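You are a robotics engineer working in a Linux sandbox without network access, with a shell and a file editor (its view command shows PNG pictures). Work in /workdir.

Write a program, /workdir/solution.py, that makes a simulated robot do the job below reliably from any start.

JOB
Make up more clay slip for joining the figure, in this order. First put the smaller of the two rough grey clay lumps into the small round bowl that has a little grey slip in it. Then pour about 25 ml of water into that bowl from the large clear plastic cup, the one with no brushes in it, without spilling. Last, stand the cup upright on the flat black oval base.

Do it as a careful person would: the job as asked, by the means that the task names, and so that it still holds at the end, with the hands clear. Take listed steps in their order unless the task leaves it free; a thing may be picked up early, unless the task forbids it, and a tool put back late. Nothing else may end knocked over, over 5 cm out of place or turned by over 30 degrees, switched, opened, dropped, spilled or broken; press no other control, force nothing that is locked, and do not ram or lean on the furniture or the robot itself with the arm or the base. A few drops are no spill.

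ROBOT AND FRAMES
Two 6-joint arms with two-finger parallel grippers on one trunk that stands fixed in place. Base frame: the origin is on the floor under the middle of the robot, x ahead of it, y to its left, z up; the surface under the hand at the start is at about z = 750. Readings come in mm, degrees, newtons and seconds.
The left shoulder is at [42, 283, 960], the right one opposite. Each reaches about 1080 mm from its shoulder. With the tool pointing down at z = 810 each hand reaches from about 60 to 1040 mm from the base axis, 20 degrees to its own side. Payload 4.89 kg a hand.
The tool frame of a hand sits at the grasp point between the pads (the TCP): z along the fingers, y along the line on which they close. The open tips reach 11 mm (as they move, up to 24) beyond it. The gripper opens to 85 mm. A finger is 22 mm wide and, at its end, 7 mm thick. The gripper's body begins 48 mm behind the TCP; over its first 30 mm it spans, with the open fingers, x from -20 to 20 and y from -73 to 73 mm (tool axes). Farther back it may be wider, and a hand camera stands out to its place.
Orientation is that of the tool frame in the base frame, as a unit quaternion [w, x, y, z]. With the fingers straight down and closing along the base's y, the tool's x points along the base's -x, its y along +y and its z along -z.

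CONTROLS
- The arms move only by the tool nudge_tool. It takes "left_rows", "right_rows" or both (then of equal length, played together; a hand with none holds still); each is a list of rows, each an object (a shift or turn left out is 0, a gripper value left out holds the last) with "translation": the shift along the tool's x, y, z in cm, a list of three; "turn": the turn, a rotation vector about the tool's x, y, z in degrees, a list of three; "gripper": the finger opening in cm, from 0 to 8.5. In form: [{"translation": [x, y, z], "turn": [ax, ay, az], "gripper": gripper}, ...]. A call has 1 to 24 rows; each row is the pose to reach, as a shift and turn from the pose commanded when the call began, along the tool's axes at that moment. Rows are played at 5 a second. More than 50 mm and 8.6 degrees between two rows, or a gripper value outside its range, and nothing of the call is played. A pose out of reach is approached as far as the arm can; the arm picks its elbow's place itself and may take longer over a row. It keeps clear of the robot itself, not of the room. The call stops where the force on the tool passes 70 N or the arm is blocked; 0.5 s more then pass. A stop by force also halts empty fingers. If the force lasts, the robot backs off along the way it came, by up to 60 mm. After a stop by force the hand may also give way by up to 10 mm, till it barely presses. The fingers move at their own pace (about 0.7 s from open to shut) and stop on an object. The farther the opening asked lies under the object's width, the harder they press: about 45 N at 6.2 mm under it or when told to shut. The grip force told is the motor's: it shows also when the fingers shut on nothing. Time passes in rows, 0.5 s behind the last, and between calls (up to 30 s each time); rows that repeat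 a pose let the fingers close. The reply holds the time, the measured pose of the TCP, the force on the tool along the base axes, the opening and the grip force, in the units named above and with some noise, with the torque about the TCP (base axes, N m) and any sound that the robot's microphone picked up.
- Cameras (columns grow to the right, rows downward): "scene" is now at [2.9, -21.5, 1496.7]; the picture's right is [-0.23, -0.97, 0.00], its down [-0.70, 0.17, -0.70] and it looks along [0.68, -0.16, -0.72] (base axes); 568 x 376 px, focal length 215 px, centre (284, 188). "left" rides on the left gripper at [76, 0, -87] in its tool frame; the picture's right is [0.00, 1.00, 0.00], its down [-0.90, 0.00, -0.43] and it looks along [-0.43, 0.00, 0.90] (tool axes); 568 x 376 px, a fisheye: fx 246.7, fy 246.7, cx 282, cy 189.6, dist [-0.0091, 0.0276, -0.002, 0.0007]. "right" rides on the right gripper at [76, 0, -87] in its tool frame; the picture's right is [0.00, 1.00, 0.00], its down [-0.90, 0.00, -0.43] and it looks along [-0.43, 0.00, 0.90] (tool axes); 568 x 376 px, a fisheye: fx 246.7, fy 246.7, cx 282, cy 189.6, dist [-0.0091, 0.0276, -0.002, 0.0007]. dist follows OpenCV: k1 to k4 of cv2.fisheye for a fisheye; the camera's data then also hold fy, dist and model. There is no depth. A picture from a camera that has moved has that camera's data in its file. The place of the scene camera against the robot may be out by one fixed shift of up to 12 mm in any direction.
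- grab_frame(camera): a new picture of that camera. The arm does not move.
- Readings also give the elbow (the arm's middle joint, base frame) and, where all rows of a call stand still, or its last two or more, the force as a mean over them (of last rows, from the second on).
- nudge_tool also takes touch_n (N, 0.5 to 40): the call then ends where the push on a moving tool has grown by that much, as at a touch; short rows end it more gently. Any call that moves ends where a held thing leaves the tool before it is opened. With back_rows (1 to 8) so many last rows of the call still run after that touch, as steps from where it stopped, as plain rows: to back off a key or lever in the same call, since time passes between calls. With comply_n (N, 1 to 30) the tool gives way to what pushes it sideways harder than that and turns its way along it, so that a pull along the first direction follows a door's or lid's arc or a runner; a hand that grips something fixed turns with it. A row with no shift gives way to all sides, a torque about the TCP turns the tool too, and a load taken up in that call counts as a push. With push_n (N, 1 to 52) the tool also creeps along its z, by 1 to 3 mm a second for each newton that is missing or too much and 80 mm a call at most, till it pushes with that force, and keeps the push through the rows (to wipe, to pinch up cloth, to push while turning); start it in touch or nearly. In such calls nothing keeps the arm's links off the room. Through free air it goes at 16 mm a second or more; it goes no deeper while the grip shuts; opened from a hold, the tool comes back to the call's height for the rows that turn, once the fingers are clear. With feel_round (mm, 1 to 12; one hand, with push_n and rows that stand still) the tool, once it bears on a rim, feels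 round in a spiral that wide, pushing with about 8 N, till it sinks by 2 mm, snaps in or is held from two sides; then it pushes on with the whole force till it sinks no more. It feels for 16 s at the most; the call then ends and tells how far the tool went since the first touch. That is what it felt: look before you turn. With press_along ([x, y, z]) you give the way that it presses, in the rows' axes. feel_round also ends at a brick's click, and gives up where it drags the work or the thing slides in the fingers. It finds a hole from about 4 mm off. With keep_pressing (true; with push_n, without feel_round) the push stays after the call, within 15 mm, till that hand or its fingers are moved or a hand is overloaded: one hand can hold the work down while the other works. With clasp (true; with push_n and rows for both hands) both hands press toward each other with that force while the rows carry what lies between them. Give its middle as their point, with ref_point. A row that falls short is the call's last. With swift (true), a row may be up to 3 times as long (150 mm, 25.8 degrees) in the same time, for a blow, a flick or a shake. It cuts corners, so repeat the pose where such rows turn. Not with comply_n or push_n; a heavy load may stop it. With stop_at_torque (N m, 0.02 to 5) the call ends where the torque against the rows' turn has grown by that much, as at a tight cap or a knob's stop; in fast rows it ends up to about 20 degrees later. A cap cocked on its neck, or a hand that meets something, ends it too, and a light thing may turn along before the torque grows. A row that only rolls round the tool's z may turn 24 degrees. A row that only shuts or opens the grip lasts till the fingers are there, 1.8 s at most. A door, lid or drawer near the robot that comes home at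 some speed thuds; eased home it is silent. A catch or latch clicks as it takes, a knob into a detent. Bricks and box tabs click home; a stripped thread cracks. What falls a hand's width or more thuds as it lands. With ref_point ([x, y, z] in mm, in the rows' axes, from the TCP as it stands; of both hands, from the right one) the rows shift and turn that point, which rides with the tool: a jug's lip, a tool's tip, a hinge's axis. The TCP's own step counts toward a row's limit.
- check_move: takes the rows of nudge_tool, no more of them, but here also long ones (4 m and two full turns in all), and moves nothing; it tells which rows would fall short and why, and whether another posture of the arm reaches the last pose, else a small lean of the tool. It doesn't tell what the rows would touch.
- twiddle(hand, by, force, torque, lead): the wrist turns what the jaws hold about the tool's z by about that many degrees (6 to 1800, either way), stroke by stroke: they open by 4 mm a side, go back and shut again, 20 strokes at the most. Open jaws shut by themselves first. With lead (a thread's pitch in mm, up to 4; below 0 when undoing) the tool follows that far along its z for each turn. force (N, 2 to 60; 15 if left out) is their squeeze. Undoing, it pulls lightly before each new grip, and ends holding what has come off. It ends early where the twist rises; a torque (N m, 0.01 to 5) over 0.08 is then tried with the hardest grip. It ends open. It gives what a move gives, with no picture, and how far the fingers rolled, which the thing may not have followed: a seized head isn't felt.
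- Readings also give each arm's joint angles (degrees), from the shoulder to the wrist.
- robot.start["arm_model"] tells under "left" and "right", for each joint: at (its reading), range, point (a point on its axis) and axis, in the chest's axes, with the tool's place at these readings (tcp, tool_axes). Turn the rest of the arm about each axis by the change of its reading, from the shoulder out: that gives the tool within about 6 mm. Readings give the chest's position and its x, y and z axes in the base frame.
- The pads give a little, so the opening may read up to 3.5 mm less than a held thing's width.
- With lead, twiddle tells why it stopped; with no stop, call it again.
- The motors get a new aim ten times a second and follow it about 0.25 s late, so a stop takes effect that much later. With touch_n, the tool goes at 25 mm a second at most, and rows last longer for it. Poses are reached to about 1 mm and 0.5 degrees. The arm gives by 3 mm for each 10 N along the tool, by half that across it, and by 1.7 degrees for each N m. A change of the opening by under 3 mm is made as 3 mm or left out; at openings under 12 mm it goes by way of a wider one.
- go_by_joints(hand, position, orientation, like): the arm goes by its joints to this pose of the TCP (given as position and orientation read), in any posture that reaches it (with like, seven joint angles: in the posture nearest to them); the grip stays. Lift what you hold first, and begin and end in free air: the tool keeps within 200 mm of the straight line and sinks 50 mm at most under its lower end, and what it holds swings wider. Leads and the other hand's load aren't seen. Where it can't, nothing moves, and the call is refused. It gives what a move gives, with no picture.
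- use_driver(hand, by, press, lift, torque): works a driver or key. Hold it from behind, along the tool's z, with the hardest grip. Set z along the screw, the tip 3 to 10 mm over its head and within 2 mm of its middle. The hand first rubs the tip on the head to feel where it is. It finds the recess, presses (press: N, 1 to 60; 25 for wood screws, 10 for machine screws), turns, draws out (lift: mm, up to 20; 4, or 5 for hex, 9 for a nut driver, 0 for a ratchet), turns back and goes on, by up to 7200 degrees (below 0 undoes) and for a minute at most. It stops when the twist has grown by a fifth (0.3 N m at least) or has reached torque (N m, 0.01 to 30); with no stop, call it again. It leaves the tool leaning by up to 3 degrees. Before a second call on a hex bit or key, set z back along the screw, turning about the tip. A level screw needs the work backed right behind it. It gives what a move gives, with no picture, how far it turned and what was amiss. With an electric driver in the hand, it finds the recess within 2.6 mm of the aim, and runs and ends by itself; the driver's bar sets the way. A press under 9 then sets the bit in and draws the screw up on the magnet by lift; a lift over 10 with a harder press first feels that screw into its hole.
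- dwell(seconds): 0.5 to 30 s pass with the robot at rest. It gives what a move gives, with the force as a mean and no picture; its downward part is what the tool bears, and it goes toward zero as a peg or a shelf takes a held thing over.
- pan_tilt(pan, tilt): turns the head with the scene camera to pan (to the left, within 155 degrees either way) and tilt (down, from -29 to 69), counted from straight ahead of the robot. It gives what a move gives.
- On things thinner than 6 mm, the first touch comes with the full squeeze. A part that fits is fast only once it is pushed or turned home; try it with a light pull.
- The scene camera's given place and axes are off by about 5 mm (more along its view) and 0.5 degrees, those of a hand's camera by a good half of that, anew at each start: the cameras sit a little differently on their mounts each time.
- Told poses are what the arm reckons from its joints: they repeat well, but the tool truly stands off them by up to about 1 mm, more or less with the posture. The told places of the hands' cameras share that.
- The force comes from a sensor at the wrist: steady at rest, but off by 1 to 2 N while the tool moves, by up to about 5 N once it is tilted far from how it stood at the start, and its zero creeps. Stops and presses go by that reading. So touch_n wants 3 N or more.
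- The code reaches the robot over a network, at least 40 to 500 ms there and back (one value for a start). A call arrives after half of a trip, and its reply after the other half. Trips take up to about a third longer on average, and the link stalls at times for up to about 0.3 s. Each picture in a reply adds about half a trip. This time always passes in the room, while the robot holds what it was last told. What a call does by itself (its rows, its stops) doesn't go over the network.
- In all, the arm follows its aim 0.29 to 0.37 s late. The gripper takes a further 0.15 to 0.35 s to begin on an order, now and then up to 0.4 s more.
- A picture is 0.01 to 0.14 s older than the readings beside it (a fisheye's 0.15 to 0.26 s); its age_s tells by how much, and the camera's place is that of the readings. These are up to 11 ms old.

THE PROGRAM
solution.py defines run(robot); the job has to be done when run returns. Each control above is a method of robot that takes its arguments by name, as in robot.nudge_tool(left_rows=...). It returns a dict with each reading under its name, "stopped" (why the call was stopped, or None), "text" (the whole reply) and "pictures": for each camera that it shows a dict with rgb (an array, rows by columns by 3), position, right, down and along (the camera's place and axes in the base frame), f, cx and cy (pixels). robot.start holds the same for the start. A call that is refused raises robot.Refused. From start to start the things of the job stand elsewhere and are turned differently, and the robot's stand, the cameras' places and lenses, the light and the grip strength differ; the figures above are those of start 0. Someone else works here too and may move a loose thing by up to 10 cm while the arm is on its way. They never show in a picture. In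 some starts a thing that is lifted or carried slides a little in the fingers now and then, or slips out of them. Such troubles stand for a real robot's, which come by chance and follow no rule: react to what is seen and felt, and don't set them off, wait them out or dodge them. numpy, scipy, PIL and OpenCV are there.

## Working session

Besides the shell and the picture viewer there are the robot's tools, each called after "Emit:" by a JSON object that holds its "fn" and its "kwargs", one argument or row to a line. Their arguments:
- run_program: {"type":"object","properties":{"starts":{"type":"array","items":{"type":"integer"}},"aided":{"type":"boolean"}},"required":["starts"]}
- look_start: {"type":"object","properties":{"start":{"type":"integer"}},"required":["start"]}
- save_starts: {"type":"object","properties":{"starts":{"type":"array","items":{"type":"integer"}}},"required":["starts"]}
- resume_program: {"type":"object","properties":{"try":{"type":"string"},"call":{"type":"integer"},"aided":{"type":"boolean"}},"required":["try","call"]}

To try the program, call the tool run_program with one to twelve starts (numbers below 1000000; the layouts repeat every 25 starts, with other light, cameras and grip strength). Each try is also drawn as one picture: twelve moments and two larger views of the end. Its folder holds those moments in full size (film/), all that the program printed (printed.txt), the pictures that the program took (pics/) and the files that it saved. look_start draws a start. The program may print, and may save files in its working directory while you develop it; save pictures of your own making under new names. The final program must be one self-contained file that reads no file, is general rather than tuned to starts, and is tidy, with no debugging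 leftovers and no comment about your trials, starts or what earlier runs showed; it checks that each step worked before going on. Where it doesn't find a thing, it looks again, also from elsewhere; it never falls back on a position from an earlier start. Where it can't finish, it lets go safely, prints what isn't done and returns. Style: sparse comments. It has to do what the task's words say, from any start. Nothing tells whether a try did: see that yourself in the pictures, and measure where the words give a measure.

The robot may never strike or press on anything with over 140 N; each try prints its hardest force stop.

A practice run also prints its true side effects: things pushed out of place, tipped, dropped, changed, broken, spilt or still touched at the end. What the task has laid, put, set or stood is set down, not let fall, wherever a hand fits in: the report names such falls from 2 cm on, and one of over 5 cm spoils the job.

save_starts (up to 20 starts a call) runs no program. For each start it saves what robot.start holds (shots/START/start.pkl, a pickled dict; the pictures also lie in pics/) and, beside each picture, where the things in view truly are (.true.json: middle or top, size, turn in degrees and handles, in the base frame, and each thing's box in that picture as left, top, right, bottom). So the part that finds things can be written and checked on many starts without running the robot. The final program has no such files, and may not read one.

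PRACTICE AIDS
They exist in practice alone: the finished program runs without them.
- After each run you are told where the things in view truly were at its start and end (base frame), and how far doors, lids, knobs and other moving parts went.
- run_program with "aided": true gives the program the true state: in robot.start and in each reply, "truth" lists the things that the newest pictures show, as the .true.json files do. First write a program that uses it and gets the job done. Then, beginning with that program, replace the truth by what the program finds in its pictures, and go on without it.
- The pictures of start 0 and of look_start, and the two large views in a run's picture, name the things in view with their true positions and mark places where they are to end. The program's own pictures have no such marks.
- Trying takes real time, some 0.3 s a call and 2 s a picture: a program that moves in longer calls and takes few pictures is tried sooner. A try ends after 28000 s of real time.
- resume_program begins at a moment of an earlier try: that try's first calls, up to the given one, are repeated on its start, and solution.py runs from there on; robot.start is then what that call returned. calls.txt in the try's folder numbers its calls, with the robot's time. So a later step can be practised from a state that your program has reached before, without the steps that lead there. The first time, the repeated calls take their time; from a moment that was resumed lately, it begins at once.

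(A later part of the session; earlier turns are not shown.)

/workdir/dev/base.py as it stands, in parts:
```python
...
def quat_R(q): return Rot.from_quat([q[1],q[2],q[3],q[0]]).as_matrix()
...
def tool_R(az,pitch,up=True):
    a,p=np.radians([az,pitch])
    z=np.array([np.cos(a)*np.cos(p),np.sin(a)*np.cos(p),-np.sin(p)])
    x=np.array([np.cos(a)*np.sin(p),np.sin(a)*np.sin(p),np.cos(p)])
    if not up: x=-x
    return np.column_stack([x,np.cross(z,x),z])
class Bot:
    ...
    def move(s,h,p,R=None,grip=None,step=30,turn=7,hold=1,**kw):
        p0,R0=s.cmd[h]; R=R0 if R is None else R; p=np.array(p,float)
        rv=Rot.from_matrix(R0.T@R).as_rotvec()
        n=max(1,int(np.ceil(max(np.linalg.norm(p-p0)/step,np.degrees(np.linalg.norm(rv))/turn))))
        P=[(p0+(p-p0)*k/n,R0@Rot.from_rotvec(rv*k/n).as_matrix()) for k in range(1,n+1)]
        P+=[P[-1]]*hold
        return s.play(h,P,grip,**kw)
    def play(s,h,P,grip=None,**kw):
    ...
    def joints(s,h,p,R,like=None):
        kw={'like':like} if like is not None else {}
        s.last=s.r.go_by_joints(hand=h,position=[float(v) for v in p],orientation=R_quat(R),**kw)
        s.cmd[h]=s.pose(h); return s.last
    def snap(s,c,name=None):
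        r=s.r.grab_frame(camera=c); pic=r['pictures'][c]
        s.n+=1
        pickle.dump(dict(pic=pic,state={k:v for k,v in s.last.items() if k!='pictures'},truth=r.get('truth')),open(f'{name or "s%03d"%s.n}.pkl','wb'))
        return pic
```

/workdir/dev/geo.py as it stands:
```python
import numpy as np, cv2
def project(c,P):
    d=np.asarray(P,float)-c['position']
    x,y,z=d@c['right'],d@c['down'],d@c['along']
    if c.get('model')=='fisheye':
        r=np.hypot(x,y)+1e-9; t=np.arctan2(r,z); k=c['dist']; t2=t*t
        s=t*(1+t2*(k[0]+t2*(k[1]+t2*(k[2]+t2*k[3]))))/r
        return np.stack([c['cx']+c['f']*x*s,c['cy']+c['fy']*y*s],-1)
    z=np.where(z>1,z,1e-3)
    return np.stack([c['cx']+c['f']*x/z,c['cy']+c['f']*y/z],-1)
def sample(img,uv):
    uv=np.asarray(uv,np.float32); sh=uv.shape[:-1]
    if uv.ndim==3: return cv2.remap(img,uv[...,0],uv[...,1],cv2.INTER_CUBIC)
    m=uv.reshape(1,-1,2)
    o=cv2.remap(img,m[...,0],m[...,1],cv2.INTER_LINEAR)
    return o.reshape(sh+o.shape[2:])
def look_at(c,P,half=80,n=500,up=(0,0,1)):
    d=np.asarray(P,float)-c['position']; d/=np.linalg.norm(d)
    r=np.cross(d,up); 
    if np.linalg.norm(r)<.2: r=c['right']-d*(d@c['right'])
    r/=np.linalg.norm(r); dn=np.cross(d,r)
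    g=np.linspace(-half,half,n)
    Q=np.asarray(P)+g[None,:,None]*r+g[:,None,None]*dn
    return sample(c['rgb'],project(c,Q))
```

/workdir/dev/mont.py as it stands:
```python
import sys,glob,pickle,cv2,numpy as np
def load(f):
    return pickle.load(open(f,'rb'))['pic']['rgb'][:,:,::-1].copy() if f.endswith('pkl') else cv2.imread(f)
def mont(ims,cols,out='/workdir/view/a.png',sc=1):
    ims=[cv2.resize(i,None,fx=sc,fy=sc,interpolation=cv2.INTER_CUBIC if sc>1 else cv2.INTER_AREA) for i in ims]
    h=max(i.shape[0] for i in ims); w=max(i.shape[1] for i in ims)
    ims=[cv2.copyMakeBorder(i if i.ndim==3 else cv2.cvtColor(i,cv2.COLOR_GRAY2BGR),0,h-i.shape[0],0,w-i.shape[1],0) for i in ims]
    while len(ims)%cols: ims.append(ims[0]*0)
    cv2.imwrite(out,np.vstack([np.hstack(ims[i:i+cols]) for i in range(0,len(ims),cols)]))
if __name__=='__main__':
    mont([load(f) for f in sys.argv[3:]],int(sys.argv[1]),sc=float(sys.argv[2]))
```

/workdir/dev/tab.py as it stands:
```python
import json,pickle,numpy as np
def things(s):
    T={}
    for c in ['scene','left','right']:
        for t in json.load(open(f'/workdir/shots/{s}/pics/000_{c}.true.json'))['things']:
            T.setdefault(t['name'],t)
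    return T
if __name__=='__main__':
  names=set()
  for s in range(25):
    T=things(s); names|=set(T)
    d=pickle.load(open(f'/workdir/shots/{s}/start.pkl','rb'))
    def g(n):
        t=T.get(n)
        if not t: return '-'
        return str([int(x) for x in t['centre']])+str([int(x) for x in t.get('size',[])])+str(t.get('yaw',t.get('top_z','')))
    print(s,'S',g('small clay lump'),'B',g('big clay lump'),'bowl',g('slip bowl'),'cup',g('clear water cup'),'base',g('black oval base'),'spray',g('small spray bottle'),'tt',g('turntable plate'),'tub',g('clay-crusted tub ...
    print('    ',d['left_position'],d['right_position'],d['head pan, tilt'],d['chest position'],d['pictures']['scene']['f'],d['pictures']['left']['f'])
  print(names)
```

View /workdir/view/a.png

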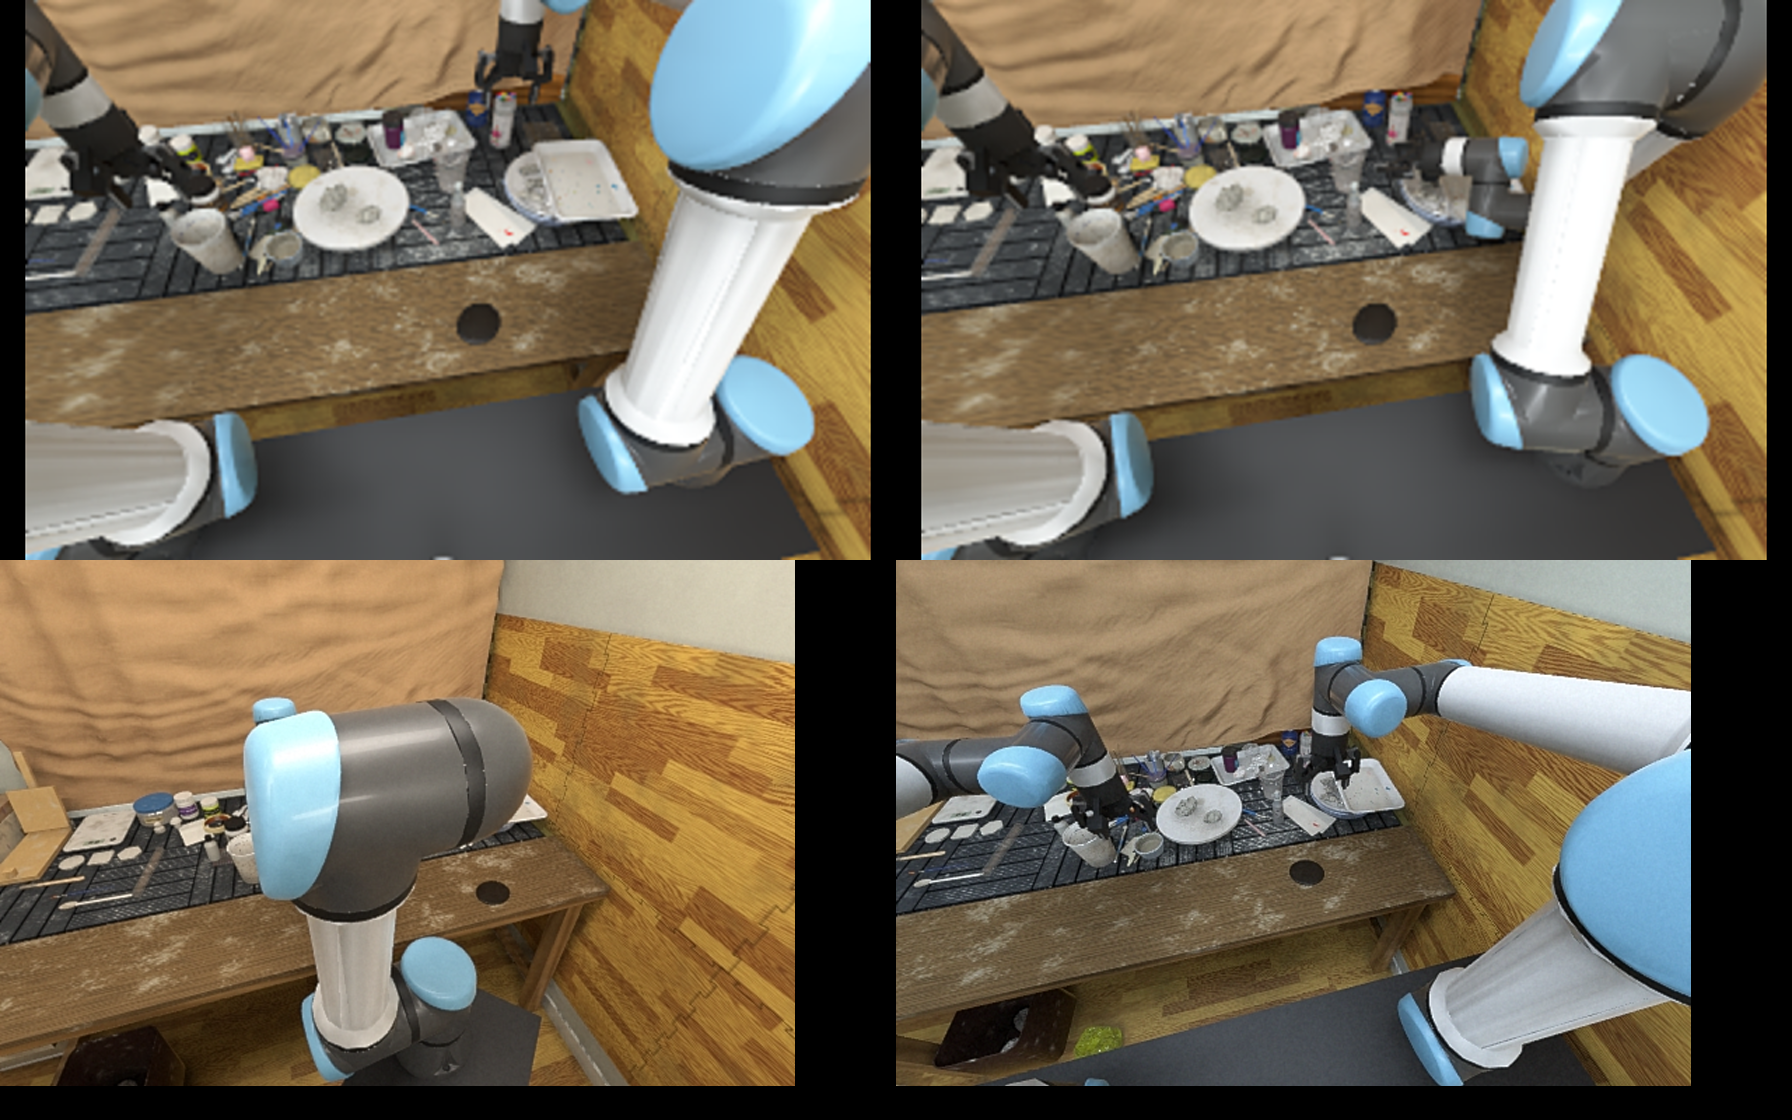

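```bash
cd /workdir
cat > dev/kin.py <<'E'
class Arm:
    def __init__(s,model,hand,chest):
        s.sign=1. if hand=='right' else -1.
        s.base=np.array(model['point'][0])+chest
        r=np.array(model['range']); s.lo,s.hi=r[[0,1,3,4,5,6]].T
    def ik(s,p,R,flip):
        m=np.array([1,s.sign,1.])
        x,z=R[...,0]*m,R[...,2]*m
        w=(p-s.base)*m-242*z
        h=np.hypot(w[...,0],w[...,1])
        q1=np.arctan2(w[...,1],w[...,0])-np.arcsin(np.clip(134/h,-1,1))
        c,n=np.cos(q1),np.sin(q1)
        loc=lambda v:(c*v[...,0]+n*v[...,1],c*v[...,1]-n*v[...,0],v[...,2])
        (wu,_,ww),(zu,zv,zw),(xu,xv,xw)=loc(w),loc(z),loc(x)
        k=-1. if flip else 1.
        q5=k*np.arccos(np.clip(zv,-1,1))
        a=np.arctan2(-k*zu,-k*zw)
        u,v=wu-100*np.cos(a),ww+100*np.sin(a)
        q3=np.arccos(np.clip((u*u+v*v-425**2-392**2)/(2*425*392),-1,1))
        q2=np.arctan2(u,v)-np.arctan2(392*np.sin(q3),425+392*np.cos(q3))
        q4=(q2+q3-a+np.radians(76))%(2*np.pi)-np.radians(76)
        x1,x3=np.cos(a)*xu-np.sin(a)*xw,np.sin(a)*xu+np.cos(a)*xw
        q6=np.arctan2(np.sin(q5)*xv+np.cos(q5)*x3,-x1)
        return np.degrees(np.stack([q1,q2,q3,q4,q5,q6],-1))
def like(q): return [float(v) for v in (q[0],q[1],0,*q[2:])]
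def frame(az,pitch): return tool_R(az,pitch)
def cam_pose(pos,target,up=(0,0,1),off=12):
    d=np.asarray(target,float)-pos; az=np.degrees(np.arctan2(d[1],d[0])); p=np.degrees(np.arctan2(-d[2],np.hypot(d[0],d[1])))
    R=tool_R(az,p-25.5+off); return pos-R@[76,0,-87],R
E
cat dev/base.py dev/kin.py > /tmp/k.py; cat >> /tmp/k.py <<'E'
d=pickle.load(open('shots/2/start.pkl','rb'))
np.set_printoptions(precision=1,suppress=True)
A={h:Arm(d['arm_model'][h],h,np.array(d['chest position'])) for h in ('left','right')}
for h in A: print(A[h].ik(np.array(d[h+'_position']),quat_R(d[h+'_orientation']),False),d[h+'_joint angles'])
print(A['right'].ik(np.array([695.2, -232.0, 901.9]),quat_R([-0.238, 0.75, 0.349, 0.508]),False))
print('grasp',A['right'].ik(np.array([780,-148,808.]),tool_R(38,18),True))
for bowl in ([593,277],[693,276]):
  print(bowl)
  for az in (0,20,40,60):
    for psi in (-90,-45,0,45,90):
        a=np.radians(az+psi); dr=np.array([np.cos(a),np.sin(a),0]); Q=Rot.from_rotvec(np.cross([0,0,1],dr)*np.radians(68)).as_matrix()
        p=np.array([*bowl,810])-dr*15-Q@(dr*46+[0,0,51])
        print(az,psi,A['right'].ik(p,Q@tool_R(az,18),True))
E
python3 /tmp/k.py
```

```text
[ 1.6  8.6 89.2 97.9 90.   1.6] [1.6, 8.6, 0.0, 89.2, 97.9, 90.0, 1.6]
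[18.8  9.5 82.3 91.9 90.  18.8] [18.8, 9.5, 0.0, 82.3, 91.8, 90.0, 18.8]
[-14.   39.8 120.4 207.9  33.3 142.9]
grasp [ -0.4  45.6  90.4  23.5 -53.8 -13.8]
[593, 277]
0 -90 [  56.8   71.8   38.    11.1 -129.7   74.5]
0 -45 [ 49.3  70.8  22.1 -44.8 -90.9  77.8]
0 0 [ 48.6  82.5   0.  265.2 -93.   48.5]
0 45 [  55.1   88.     0.   256.4 -131.    30.6]
0 90 [  55.9   72.7   36.9   -1.8 -161.5  -48.6]
20 -90 [  52.5   60.3   61.9   25.4 -105.6   70.8]
20 -45 [ 44.4  64.   36.2 -39.9 -74.4  59. ]
20 0 [ 46.7  82.2   0.  265.8 -91.8  26.6]
20 45 [  53.3   85.7    0.   273.5 -131.7    1.4]
20 90 [  51.    59.3   64.4   23.8 -137.4  -61.7]
40 -90 [ 46.1  55.   73.3  31.5 -79.4  67.7]
40 -45 [ 39.4  66.2  33.7 -49.  -59.7  36.9]
40 0 [ 44.3  82.    0.  266.  -90.3   4.3]
40 45 [  49.9   83.3    0.   -70.9 -124.7  -27.2]
40 90 [  44.3   54.4   74.6   31.9 -110.9  -66.4]
60 -90 [ 38.9  54.2  74.9  30.8 -52.5  63.8]
60 -45 [ 35.2  80.3   8.7 -75.9 -50.    9.6]
60 0 [ 41.8  82.    0.  265.8 -88.8 -18.1]
60 45 [  45.1   65.3   34.1  -43.2 -111.6  -51.1]
60 90 [ 37.2  54.3  74.8  32.4 -84.  -69.7]
[693, 276]
0 -90 [  50.8   86.9    6.3   -4.8 -123.8   73.5]
0 -45 [ 43.7  82.    0.  -55.8 -87.1  73.6]
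0 0 [ 43.6  82.9   0.  265.8 -92.8  43.5]
0 45 [  49.8   87.6    0.   260.7 -131.9   23.6]
0 90 [  49.9   84.2   12.5   -9.7 -155.8  -54. ]
20 -90 [ 46.3  67.6  46.6  17.5 -99.5  70.1]
20 -45 [ 39.1  82.1   0.  -59.3 -71.   54.6]
20 0 [ 41.7  82.7   0.  266.4 -91.5  21.7]
20 45 [  47.7   85.4    0.   278.1 -130.7   -5.9]
20 90 [  44.9   66.3   49.5   16.9 -131.3  -63.1]
40 -90 [ 40.2  62.2  58.   23.3 -73.6  67. ]
40 -45 [ 34.6  83.2   0.  -68.3 -57.3  32. ]
40 0 [ 39.5  82.6   0.  266.6 -90.   -0.5]
40 45 [  44.2   83.3    0.   -67.5 -122.1  -33.2]
40 90 [  38.5   61.7   59.1   23.9 -105.2  -67.2]
60 -90 [ 33.8  62.7  57.1  20.7 -47.4  62.8]
60 -45 [ 31.   85.3   0.  276.9 -49.    4.2]
60 0 [ 37.2  82.6   0.  266.3 -88.5 -22.7]
60 45 [  39.7   82.1    0.   -59.  -108.2  -55.6]
60 90 [ 32.3  62.9  56.6  22.7 -79.1 -70.3]
```

```bash
cd /workdir; cat > dev/e2.py <<'E'
def run(robot):
    np.set_printoptions(precision=2,suppress=True)
    b=Bot(robot); d=robot.start
    A={h:Arm(d['arm_model'][h],h,np.array(d['chest position'])) for h in ('left','right')}
    cup=np.array([780,-148,750.]); bowl=np.array([593,277,750.])
    R=tool_R(38,18); g=cup+[0,0,55]-R[:,2]*2
    p=g-R[:,2]*60+[0,0,200]
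    r=b.joints('right',p,R,like(A['right'].ik(p,R,True))); print(r['right_joint angles'],r['stopped'])
    b.snap('right','a0')
    p,Rl=cam_pose(cup+[-230,170,200],cup+[-40,-30,50])
    r=b.joints('left',p,Rl,like(A['left'].ik(p,Rl,True))); print(r['left_joint angles'],r['stopped'])
    b.move('right',g-R[:,2]*60+[0,0,60]); b.snap('right','a1')
    b.move('right',g-R[:,2]*60,step=15); b.snap('right','a2'); b.snap('left','l2')
    r=b.move('right',g,step=10,touch_n=4); b.snap('right','a3'); b.snap('left','l3')
    for w in [81,78,75,72,69,66,63]:
        r=b.move('right',g,grip=w,hold=4)
        print(w,r['right_gripper_width'],r['right_grasp_force'],r.get('right_mean force'),[t for t in r['truth'] if 'cup' in t['name']])
        if r['right_grasp_force']>25: break
    b.snap('right','a4'); b.snap('left','l4')
    r=b.move('right',g+[0,0,60],step=10); b.snap('right','a5'); b.snap('left','l5')
    print(r['text'],[t for t in b.last['truth'] if 'cup' in t['name']])
    for i in range(20):
        r=robot.dwell(seconds=5); print(r['time'],r['right_mean force'],r['left_mean force'],r['right_gripper_width'],r['right_grasp_force'])
    for i in range(4):
        b.move('right',g+[-30,30,160],step=10); b.move('right',g+[0,0,60],step=10)
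        robot.dwell(seconds=1)
        r=robot.dwell(seconds=5); print(r['time'],r['right_mean force'],r['left_mean force'])
    print([t for t in r['truth'] if 'cup' in t['name']])
E
cat dev/base.py dev/kin.py dev/e2.py > solution.py
```

```text
(no output)
```

Emit:
{"fn": "run_program", "kwargs": {
  "starts": [2],
  "aided": true
}}

```text
start 2: the program ran to its end; ended at 197 s after 59 calls; force stops 0; side effects: water cup broken; water cup is still touched; picture: runs/004_start2/film.png
truly, at the start (base frame, mm): small clay lump middle [632.0, 72.0, 820.0]; slip bowl middle [593.0, 277.0, 770.0], turned -90.0 degrees; clear water cup middle [780.0, -148.0, 804.0], turned -142.0 degrees; black oval base middle [344.0, -139.0, 754.0], turned 43.0 degrees; spray button middle [635.0, -141.0, 876.0], slid to -0.0 (shut 0.0, open 6.0); big clay lump middle [702.0, 157.0, 821.0]; clay-crusted tub middle [600.0, 426.0, 812.0], turned -50.0 degrees; blue paint tube middle [648.0, 322.0, 761.0], turned -36.0 degrees; turntable plate middle [686.0, 115.0, 804.0], turned to -0.0 degrees (shut 0.0, open 360.0); pink-tipped stick middle [666.0, 263.0, 754.0], turned -31.0 degrees; grey wooden stick middle [675.0, 272.0, 754.0], turned -26.0 degrees; small spray bottle middle [635.0, -141.0, 807.0], turned -90.0 degrees; cream plastic smoother middle [572.0, 340.0, 751.0], turned -6.0 degrees; blue ball tool middle [646.0, 379.0, 756.0], turned 176.0 degrees; lid middle [657.0, 414.0, 764.0], turned -16.0 degrees; lid middle [745.0, 354.0, 764.0], turned -150.0 degrees
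truly, at the end (base frame, mm): small clay lump middle [632.0, 72.0, 820.0]; slip bowl middle [593.0, 277.0, 770.0], turned -90.0 degrees; clear water cup middle [781.0, -147.0, 862.0], turned -142.0 degrees; black oval base middle [344.0, -139.0, 754.0], turned 43.0 degrees; lid middle [855.0, -122.0, 822.0], turned -162.0 degrees; pink smoothing stick middle [619.0, -54.0, 752.0], turned -149.0 degrees; small varnish bottle middle [855.0, -122.0, 788.0], turned -162.0 degrees; spray button middle [635.0, -141.0, 876.0], slid to -0.0 (shut 0.0, open 6.0); white pen middle [852.0, -154.0, 754.0], turned -51.0 degrees; small spray bottle middle [635.0, -141.0, 807.0], turned -90.0 degrees; blue hook tool middle [691.0, -56.0, 754.0], turned -127.0 degrees; fine pale blue brush middle [895.0, -87.0, 757.0], turned -74.0 degrees; turntable plate middle [686.0, 115.0, 804.0], turned to -0.0 degrees (shut 0.0, open 360.0); grey tissue middle [652.0, -243.0, 750.0], its own corners [[543.0, -272.0, 750.0], [597.0, -342.0, 750.0], [761.0, -213.0, 750.0], [706.0, -144.0, 750.0]], 100% lying open; paint-stained tissue middle [638.0, -228.0, 751.0], its own corners [[538.0, -237.0, 750.0], [573.0, -305.0, 751.0], [739.0, -219.0, 751.0], [704.0, -152.0, 751.0]], 100% lying open; big clay lump middle [702.0, 157.0, 821.0]
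truly, parts that move: spray button slides from 0 (shut) to 6 (open) mm: -0 at the start, -0 to -0 on the way, -0 at the end; turntable plate turns from 0 (shut) to 360 (open) degrees: -0 at the start, -0 to -0 on the way, -0 at the end
yaw': -142.0, 'tilt': 0, 'foot_top_z': [750.0, 859.0]}]
time: 32.0
left_position: [594.4, -24.4, 854.2]
left_orientation: [0.24, 0.729, -0.313, 0.559]
left_contact_force: [2.8, -3.0, 7.3]
left_wrist_torque: [0.9, 0.7, 0.0]
left_gripper_width: 85.3
left_grasp_force: 0.0
left_joint angles: [19.6, 32.4, 0.0, 109.0, 34.7, -64.1, -7.4]
left_elbow: [271.9, 337.0, 1319.1]
right_position: [778.6, -149.1, 865.2]
right_orientation: [-0.193, 0.764, 0.263, 0.556]
right_contact_force: [-1.5, -2.3, -3.1]
right_wrist_torque: [0.32, -0.25, 0.2]
right_gripper_width: 66.3
right_grasp_force: 17.2
right_joint angles: [-0.6, 40.2, 0.0, 89.9, 17.6, -53.5, -13.7]
right_elbow: [333.9, -416.0, 1285.1]
right joints allow a turn about the tool's z of: [190.0, -160.0]
chest position: [0.1, -0.0, 959.9]
chest axes: [[1.0, 0.0, 0.0], [0.0, 1.0, 0.0], [0.0, 0.0, 1.0]]
head pan, tilt: [-8.5, 56.2] [{'name': 'clear water cup', 'centre': [781.0, -147.0, 863.0], 'size': [93.0, 91.0, 109.0], 'yaw': -142.0, 'tilt': 2, 'foot_top_z': [807.0, 918.0]}]
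37.8 [-1.2, -2.3, -3.46] [2.71, -2.81, 7.09] 66.3 17.5
43.3 [-1.2, -2.33, -3.45] [2.7, -2.83, 7.08] 66.3 17.8
48.9 [-1.19, -2.38, -3.41] [2.69, -2.79, 7.06] 66.3 17.3
54.5 [-1.22, -2.39, -3.42] [2.67, -2.79, 7.09] 66.3 17.2
60.0 [-1.23, -2.35, -3.41] [2.68, -2.79, 7.08] 66.3 17.8
65.6 [-1.26, -2.35, -3.4] [2.66, -2.84, 7.06] 66.3 18.2
71.2 [-1.24, -2.38, -3.37] [2.67, -2.83, 7.06] 66.3 18.1
76.8 [-1.22, -2.39, -3.32] [2.71, -2.8, 7.08] 66.3 18.4
82.3 [-1.21, -2.37, -3.27] [2.74, -2.78, 7.08] 66.3 17.1
87.9 [-1.24, -2.37, -3.25] [2.73, -2.77, 7.08] 66.3 17.3
93.5 [-1.22, -2.39, -3.21] [2.8, -2.77, 7.08] 66.3 17.6
99.0 [-1.23, -2.39, -3.24] [2.8, -2.76, 7.06] 66.3 17.7
104.6 [-1.26, -2.41, -3.23] [2.83, -2.74, 7.06] 66.3 17.8
110.2 [-1.25, -2.43, -3.23] [2.83, -2.75, 7.06] 66.3 17.3
115.8 [-1.22, -2.41, -3.22] [2.81, -2.75, 7.07] 66.3 17.6
121.4 [-1.21, -2.43, -3.2] [2.82, -2.76, 7.08] 66.3 17.6
127.0 [-1.18, -2.45, -3.15] [2.84, -2.71, 7.05] 66.3 17.7
132.5 [-1.17, -2.42, -3.11] [2.87, -2.72, 7.04] 66.3 17.5
138.1 [-1.16, -2.41, -3.12] [2.87, -2.76, 7.06] 66.3 17.6
143.7 [-1.13, -2.35, -3.16] [2.88, -2.76, 7.05] 66.3 18.0
157.0 [-1.5, -2.22, -2.6] [2.85, -2.76, 7.0]
170.3 [-1.4, -2.48, -2.64] [2.85, -2.75, 7.04]
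183.6 [-1.2, -2.43, -2.7] [2.88, -2.74, 7.09]
196.9 [-1.98, -2.4, -2.83] [2.89, -2.7, 7.11]
[{'name': 'clear water cup', 'centre': [781.0, -147.0, 862.0], 'size': [93.0, 91.0, 109.0], 'yaw': -142.0, 'tilt': 2, 'foot_top_z': [806.0, 918.0]}]
```

```bash
cd /workdir; head -11 runs/004_start2/printed.txt | cut -c1-200; cd runs/004_start2; python3 ../../dev/mont.py 3 1 a1.pkl a2.pkl a3.pkl l2.pkl l3.pkl l4.pkl a4.pkl a5.pkl l5.pkl
```

```text
[-4.8, 23.0, 0.0, 91.3, 0.6, -49.6, -16.0] None
[19.5, 32.4, 0.0, 109.0, 34.7, -64.0, -7.4] None
81 81.1 0.0 [-1.51, -2.54, -2.07] [{'name': 'clear water cup', 'centre': [780.0, -148.0, 804.0], 'size': [93.0, 91.0, 109.0], 'yaw': -142.0, 'tilt': 0, 'foot_top_z': [750.0, 859.0]}]
78 78.0 0.0 [-1.53, -2.55, -2.1] [{'name': 'clear water cup', 'centre': [780.0, -148.0, 804.0], 'size': [93.0, 91.0, 109.0], 'yaw': -142.0, 'tilt': 0, 'foot_top_z': [750.0, 859.0]}]
75 75.7 1.5 [-1.72, -2.64, -1.68] [{'name': 'clear water cup', 'centre': [780.0, -147.0, 804.0], 'size': [93.0, 91.0, 109.0], 'yaw': -142.0, 'tilt': 0, 'foot_top_z': [750.0, 859.0]}]
72 74.1 6.9 [-1.68, -2.54, 0.16] [{'name': 'clear water cup', 'centre': [780.0, -147.0, 804.0], 'size': [93.0, 91.0, 109.0], 'yaw': -142.0, 'tilt': 0, 'foot_top_z': [750.0, 859.0]}]
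69 72.0 15.4 [-1.98, -2.59, 1.18] [{'name': 'clear water cup', 'centre': [780.0, -147.0, 804.0], 'size': [93.0, 91.0, 109.0], 'yaw': -142.0, 'tilt': 0, 'foot_top_z': [750.0, 859.0]}]
66 68.9 14.8 [-2.25, -2.44, 1.22] [{'name': 'clear water cup', 'centre': [781.0, -147.0, 804.0], 'size': [93.0, 91.0, 109.0], 'yaw': -142.0, 'tilt': 0, 'foot_top_z': [750.0, 859.0]}]
63 66.0 19.8 [-2.33, -2.61, 0.9] [{'name': 'clear water cup', 'centre': [781.0, -147.0, 804.0], 'size': [93.0, 91.0, 109.0], 'yaw': -142.0, 'tilt': 0, 'foot_top_z': [750.0, 859.0]}]
time: 32.0
left_position: [594.4, -24.4, 854.2]
```

View /workdir/view/a.png

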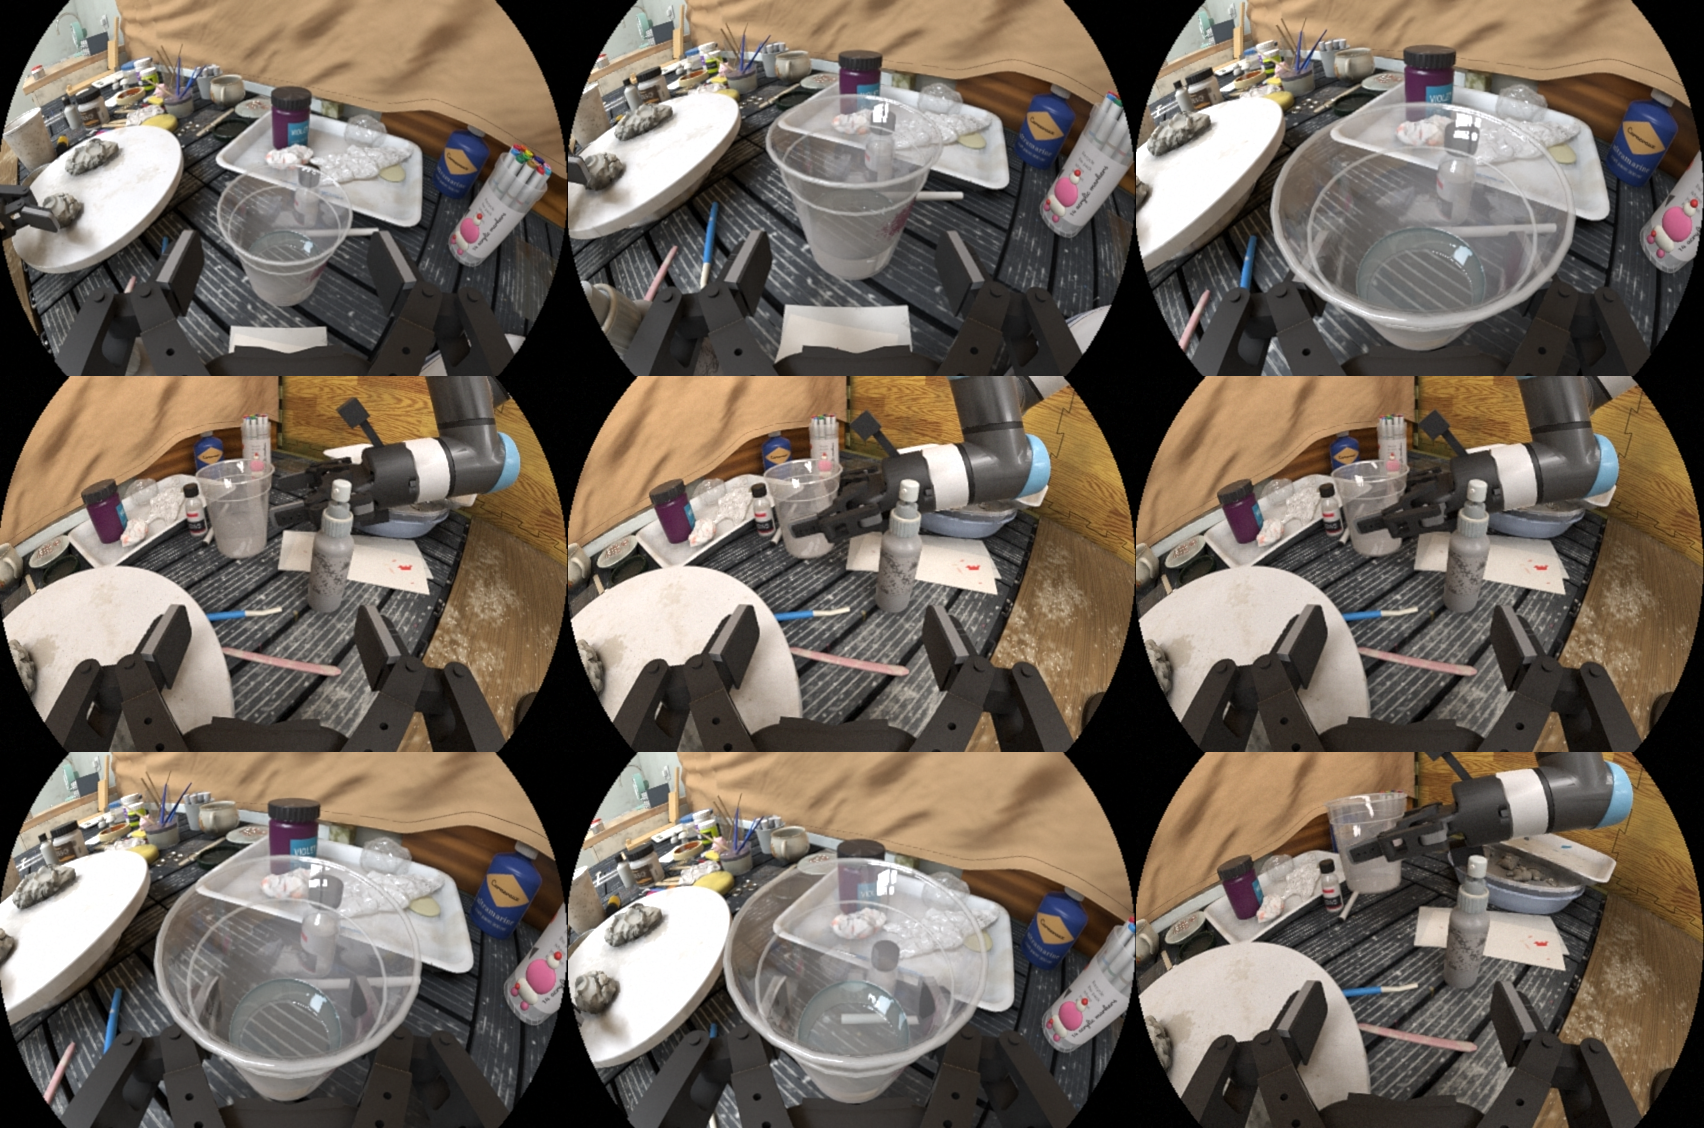

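```bash
cd /workdir
python3 - <<'E'
import sys; sys.path.insert(0,'dev')
from geo import *; from mont import mont; import pickle
from scipy.optimize import least_squares
from scipy.ndimage import gaussian_filter1d
L=lambda f:pickle.load(open(f,'rb'))['pic']
cs=[L(f'runs/004_start2/{n}.pkl') for n in ['a0','a1','a2','a3']]
t=np.linspace(0,2*np.pi,120,endpoint=False)
def circ(p): return np.stack([p[0]+p[3]*np.cos(t),p[1]+p[3]*np.sin(t),p[2]+0*t],-1)
def ridge(c,P,w=5):
    uv=project(c,P); tg=np.roll(uv,-1,0)-np.roll(uv,1,0); n=np.stack([tg[:,1],-tg[:,0]],-1); n/=np.linalg.norm(n,axis=1)[:,None]
    s=np.arange(-w-4,w+4.01,.25)
    g=sample(c['rgb'].astype(np.float32).mean(2).astype(np.float32),uv[:,None]+n[:,None]*s[None,:,None])
    r=-gaussian_filter1d(g,6,axis=1,order=2)[:,16:-16]; k=r.argmax(1)
    return uv+n*s[16:-16][k][:,None],n,r.max(1)
for p in ([780,-148,858,45.5],[780,-148,838,41]):
  p=np.array(p,float)
  for w in (7,4,3):
    M=[ridge(c,circ(p),w) for c in cs]
    f=lambda p:np.concatenate([((project(c,circ(p))-m[0])*m[1]).sum(1) for c,m in zip(cs,M)])
    o=least_squares(f,p,loss='cauchy',f_scale=.7); p=o.x
  print(p.round(2),np.median(abs(o.fun.reshape(4,-1)),1))
ims=[]
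for c in cs[2:]:
    im=cv2.resize(c['rgb'][:,:,::-1],None,fx=2.4,fy=2.4,interpolation=cv2.INTER_CUBIC)
    for z,r in [(858,45.5),(750,28),(770,31),(780,32.5),(790,34)]:
        for u in (project(c,circ([p[0],p[1],z,r]))[::3]+.5)*2.4-.5: cv2.circle(im,(int(round(u[0])),int(round(u[1]))),1,(0,0,255) if z!=780 else (0,255,0),-1)
    ims.append(im[200:880,280:1100])
mont(ims,2)
E
```

```text
[ 778.08 -149.21  859.2    45.72] [0.26366838 0.25587251 0.62660713 0.48622175]
[ 778.79 -149.15  837.6    42.04] [0.68567663 0.28190077 0.75445163 0.26486732]
```

View /workdir/view/a.png

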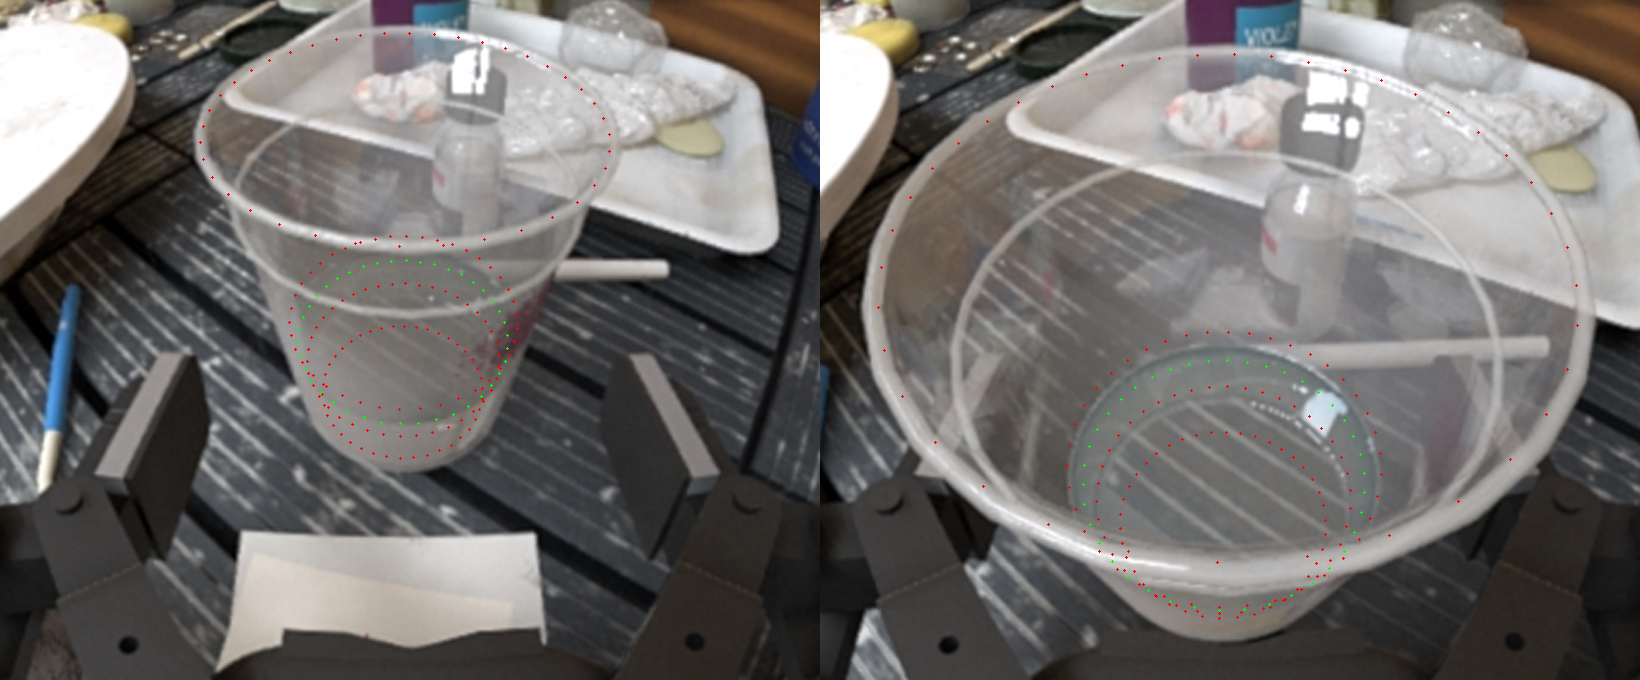

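```bash
cd /workdir
cat > dev/e3.py <<'E'
def run(robot):
    np.set_printoptions(precision=2,suppress=True)
    b=Bot(robot); d=robot.start
    A={h:Arm(d['arm_model'][h],h,np.array(d['chest position'])) for h in ('left','right')}
    cup=np.array([780,-148,750.]); bowl=np.array([593,277,750.])
    tr=lambda r:[(t['centre'],t['tilt']) for t in r['truth'] if 'water cup' in t['name']]
    R=tool_R(38,18); g=cup+[0,0,55]-R[:,2]*2
    p=g-R[:,2]*60+[0,0,200]
    r=b.joints('right',p,R,like(A['right'].ik(p,R,True)))
    p,Rl=cam_pose(np.array([330,560,1000.]),bowl+[0,20,70])
    r=b.joints('left',p+[0,0,100],Rl,like(A['left'].ik(p,Rl,True))); print(r['left_joint angles'],r['stopped'])
    b.move('right',g-R[:,2]*60,step=25)
    r=b.move('right',g,step=10,touch_n=4); b.snap('right','a3')
    for w in [78,74.5,71]:
        r=b.move('right',g,grip=w,hold=5)
        print(w,r['right_gripper_width'],r['right_grasp_force'],tr(r))
    b.snap('right','a4')
    r=b.move('right',g+[0,0,150],step=10); b.snap('right','a5'); print(r['right_gripper_width'],r['right_grasp_force'],tr(r))
    b.move('right',[680,60,930],step=15,hold=8); b.snap('right','w0')
    b.move('right',[420,100,900],step=15,hold=8); b.snap('right','w1')
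    az,psi=45,-75
    R=tool_R(az,18); a=np.radians(az+psi); dr=np.array([np.cos(a),np.sin(a),0])
    def pose(phi):
        Q=Rot.from_rotvec(np.cross([0,0,1],dr)*np.radians(phi)).as_matrix()
        lip=bowl-dr*(8+40*max(0,1-phi/55))*np.array([1,1,0])+[0,0,55+140*np.cos(np.radians(phi+8))-12]
        return lip-Q@(dr*45+[0,0,54]+R[:,2]*2),Q@R
    b.move('right',pose(0)[0]+[0,0,30],R,step=15)
    b.move('right',*pose(0),step=15,hold=8); b.snap('right','u0')
    p,Rl=cam_pose(np.array([760,400,1000.]),bowl+[0,0,50])
    b.snap('left','l0')
    def tilt(a,c,st):
        n=int(np.ceil(abs(c-a)/st)); return b.play('right',[pose(f) for f in np.linspace(a,c,n+1)[1:]]+[pose(c)])
    tilt(0,58,2.5); phi=58
    for f in range(60,78,2):
        r=tilt(phi,f,.5); phi=f; o=[]
        for k in range(2):
            b.snap('right',f'p{f}_{k}'); b.snap('left',f'q{f}_{k}')
            r=robot.dwell(seconds=3); o.append(r['right_mean force'][2])
        print(f,o,r['right_gripper_width'],r['right_grasp_force'],tr(r),r['stopped'])
    tilt(phi,0,2.5); robot.dwell(seconds=2); b.snap('right','u1'); b.snap('left','l1')
    b.move('right',[420,100,900],tool_R(38,18),step=15,hold=8); b.snap('right','w2')
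    print(tr(b.last))
E
cat dev/base.py dev/kin.py dev/e3.py > solution.py
```

```text
(no output)
```

Emit:
{"fn": "run_program", "kwargs": {
  "starts": [2],
  "aided": true
}}

```text
start 2: the program ran to its end; ended at 150 s after 93 calls; force stops 0; side effects: water cup is still touched; picture: runs/005_start2/film.png
truly, at the start (base frame, mm): small clay lump middle [632.0, 72.0, 820.0]; slip bowl middle [593.0, 277.0, 770.0], turned -90.0 degrees; clear water cup middle [780.0, -148.0, 804.0], turned -142.0 degrees; black oval base middle [344.0, -139.0, 754.0], turned 43.0 degrees; spray button middle [635.0, -141.0, 876.0], slid to -0.0 (shut 0.0, open 6.0); big clay lump middle [702.0, 157.0, 821.0]; clay-crusted tub middle [600.0, 426.0, 812.0], turned -50.0 degrees; blue paint tube middle [648.0, 322.0, 761.0], turned -36.0 degrees; turntable plate middle [686.0, 115.0, 804.0], turned to -0.0 degrees (shut 0.0, open 360.0); pink-tipped stick middle [666.0, 263.0, 754.0], turned -31.0 degrees; grey wooden stick middle [675.0, 272.0, 754.0], turned -26.0 degrees; small spray bottle middle [635.0, -141.0, 807.0], turned -90.0 degrees; cream plastic smoother middle [572.0, 340.0, 751.0], turned -6.0 degrees; blue ball tool middle [646.0, 379.0, 756.0], turned 176.0 degrees; lid middle [657.0, 414.0, 764.0], turned -16.0 degrees; lid middle [745.0, 354.0, 764.0], turned -150.0 degrees
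truly, at the end (base frame, mm): small clay lump middle [632.0, 72.0, 820.0]; slip bowl middle [593.0, 277.0, 770.0], turned -90.0 degrees; clear water cup middle [426.0, 104.0, 907.0], turned -141.0 degrees; black oval base middle [344.0, -139.0, 754.0], turned 43.0 degrees; turntable plate middle [686.0, 115.0, 804.0], turned to -0.0 degrees (shut 0.0, open 360.0); pink smoothing stick middle [619.0, -54.0, 752.0], turned -149.0 degrees; big clay lump middle [702.0, 157.0, 821.0]; clay-crusted tub middle [600.0, 426.0, 812.0], turned -50.0 degrees; cream plastic smoother middle [572.0, 340.0, 751.0], turned -6.0 degrees; small spray bottle middle [635.0, -141.0, 807.0], turned -90.0 degrees; grey wooden stick middle [675.0, 272.0, 754.0], turned -26.0 degrees; blue hook tool middle [691.0, -56.0, 754.0], turned -127.0 degrees; blue paint tube middle [648.0, 322.0, 761.0], turned -36.0 degrees; yellow paint pot middle [662.0, 436.0, 764.0], turned -16.0 degrees; lid middle [657.0, 414.0, 764.0], turned -16.0 degrees; lid middle [721.0, 553.0, 831.0], turned -90.0 degrees
truly, parts that move: spray button slides from 0 (shut) to 6 (open) mm: -0 at the start, -0 to -0 on the way, -0 at the end; turntable plate turns from 0 (shut) to 360 (open) degrees: -0 at the start, -0 to -0 on the way, -0 at the end
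[-86.1, -11.8, 0.0, 136.2, 53.0, 42.7, 14.0] None
78 78.0 0.0 [([780.0, -148.0, 804.0], 0)]
74.5 75.7 0.9 [([780.0, -148.0, 804.0], 0)]
71 73.3 11.5 [([780.0, -148.0, 804.0], 0)]
73.3 12.3 [([780.0, -148.0, 952.0], 2)]
60 [-1.76, -1.74] 72.3 7.1 [([536.0, 316.0, 860.0], 59)] None
62 [-1.84, -1.8] 72.3 7.1 [([537.0, 315.0, 858.0], 61)] None
64 [-1.35, -1.29] 72.3 7.3 [([537.0, 315.0, 855.0], 63)] None
66 [-1.71, -1.66] 72.3 7.5 [([538.0, 315.0, 852.0], 65)] None
68 [-1.55, -1.59] 72.3 7.1 [([538.0, 314.0, 850.0], 67)] None
70 [-1.35, -1.32] 72.3 7.9 [([539.0, 314.0, 847.0], 69)] None
72 [-1.15, -1.14] 72.3 6.9 [([540.0, 313.0, 844.0], 71)] None
74 [-0.87, -0.81] 72.8 6.9 [([541.0, 313.0, 841.0], 73)] None
76 [-0.59, -0.55] 72.8 6.8 [([541.0, 313.0, 839.0], 75)] None
[([426.0, 104.0, 907.0], 5)]
```

```bash
cd /workdir/runs/005_start2; python3 - <<'E'
import sys; sys.path.insert(0,'/workdir/dev')
from mont import *
ims=[load(f'{n}.pkl')[60:376,90:480] for n in ['w0','w1','u0','p64_1','p68_1','p70_0','p72_0','p74_0','p76_0','p76_1','u1','w2']]
mont(ims,4,sc=1.1)
ims=[load(f'{n}.pkl')[110:230,200:360] for n in ['q66_0','q68_0','q70_0','q72_0','q74_0','q76_0','q76_1','l1']]
mont(ims,4,'/workdir/view/b.png',sc=2.4)
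E
```

```text
(no output)
```

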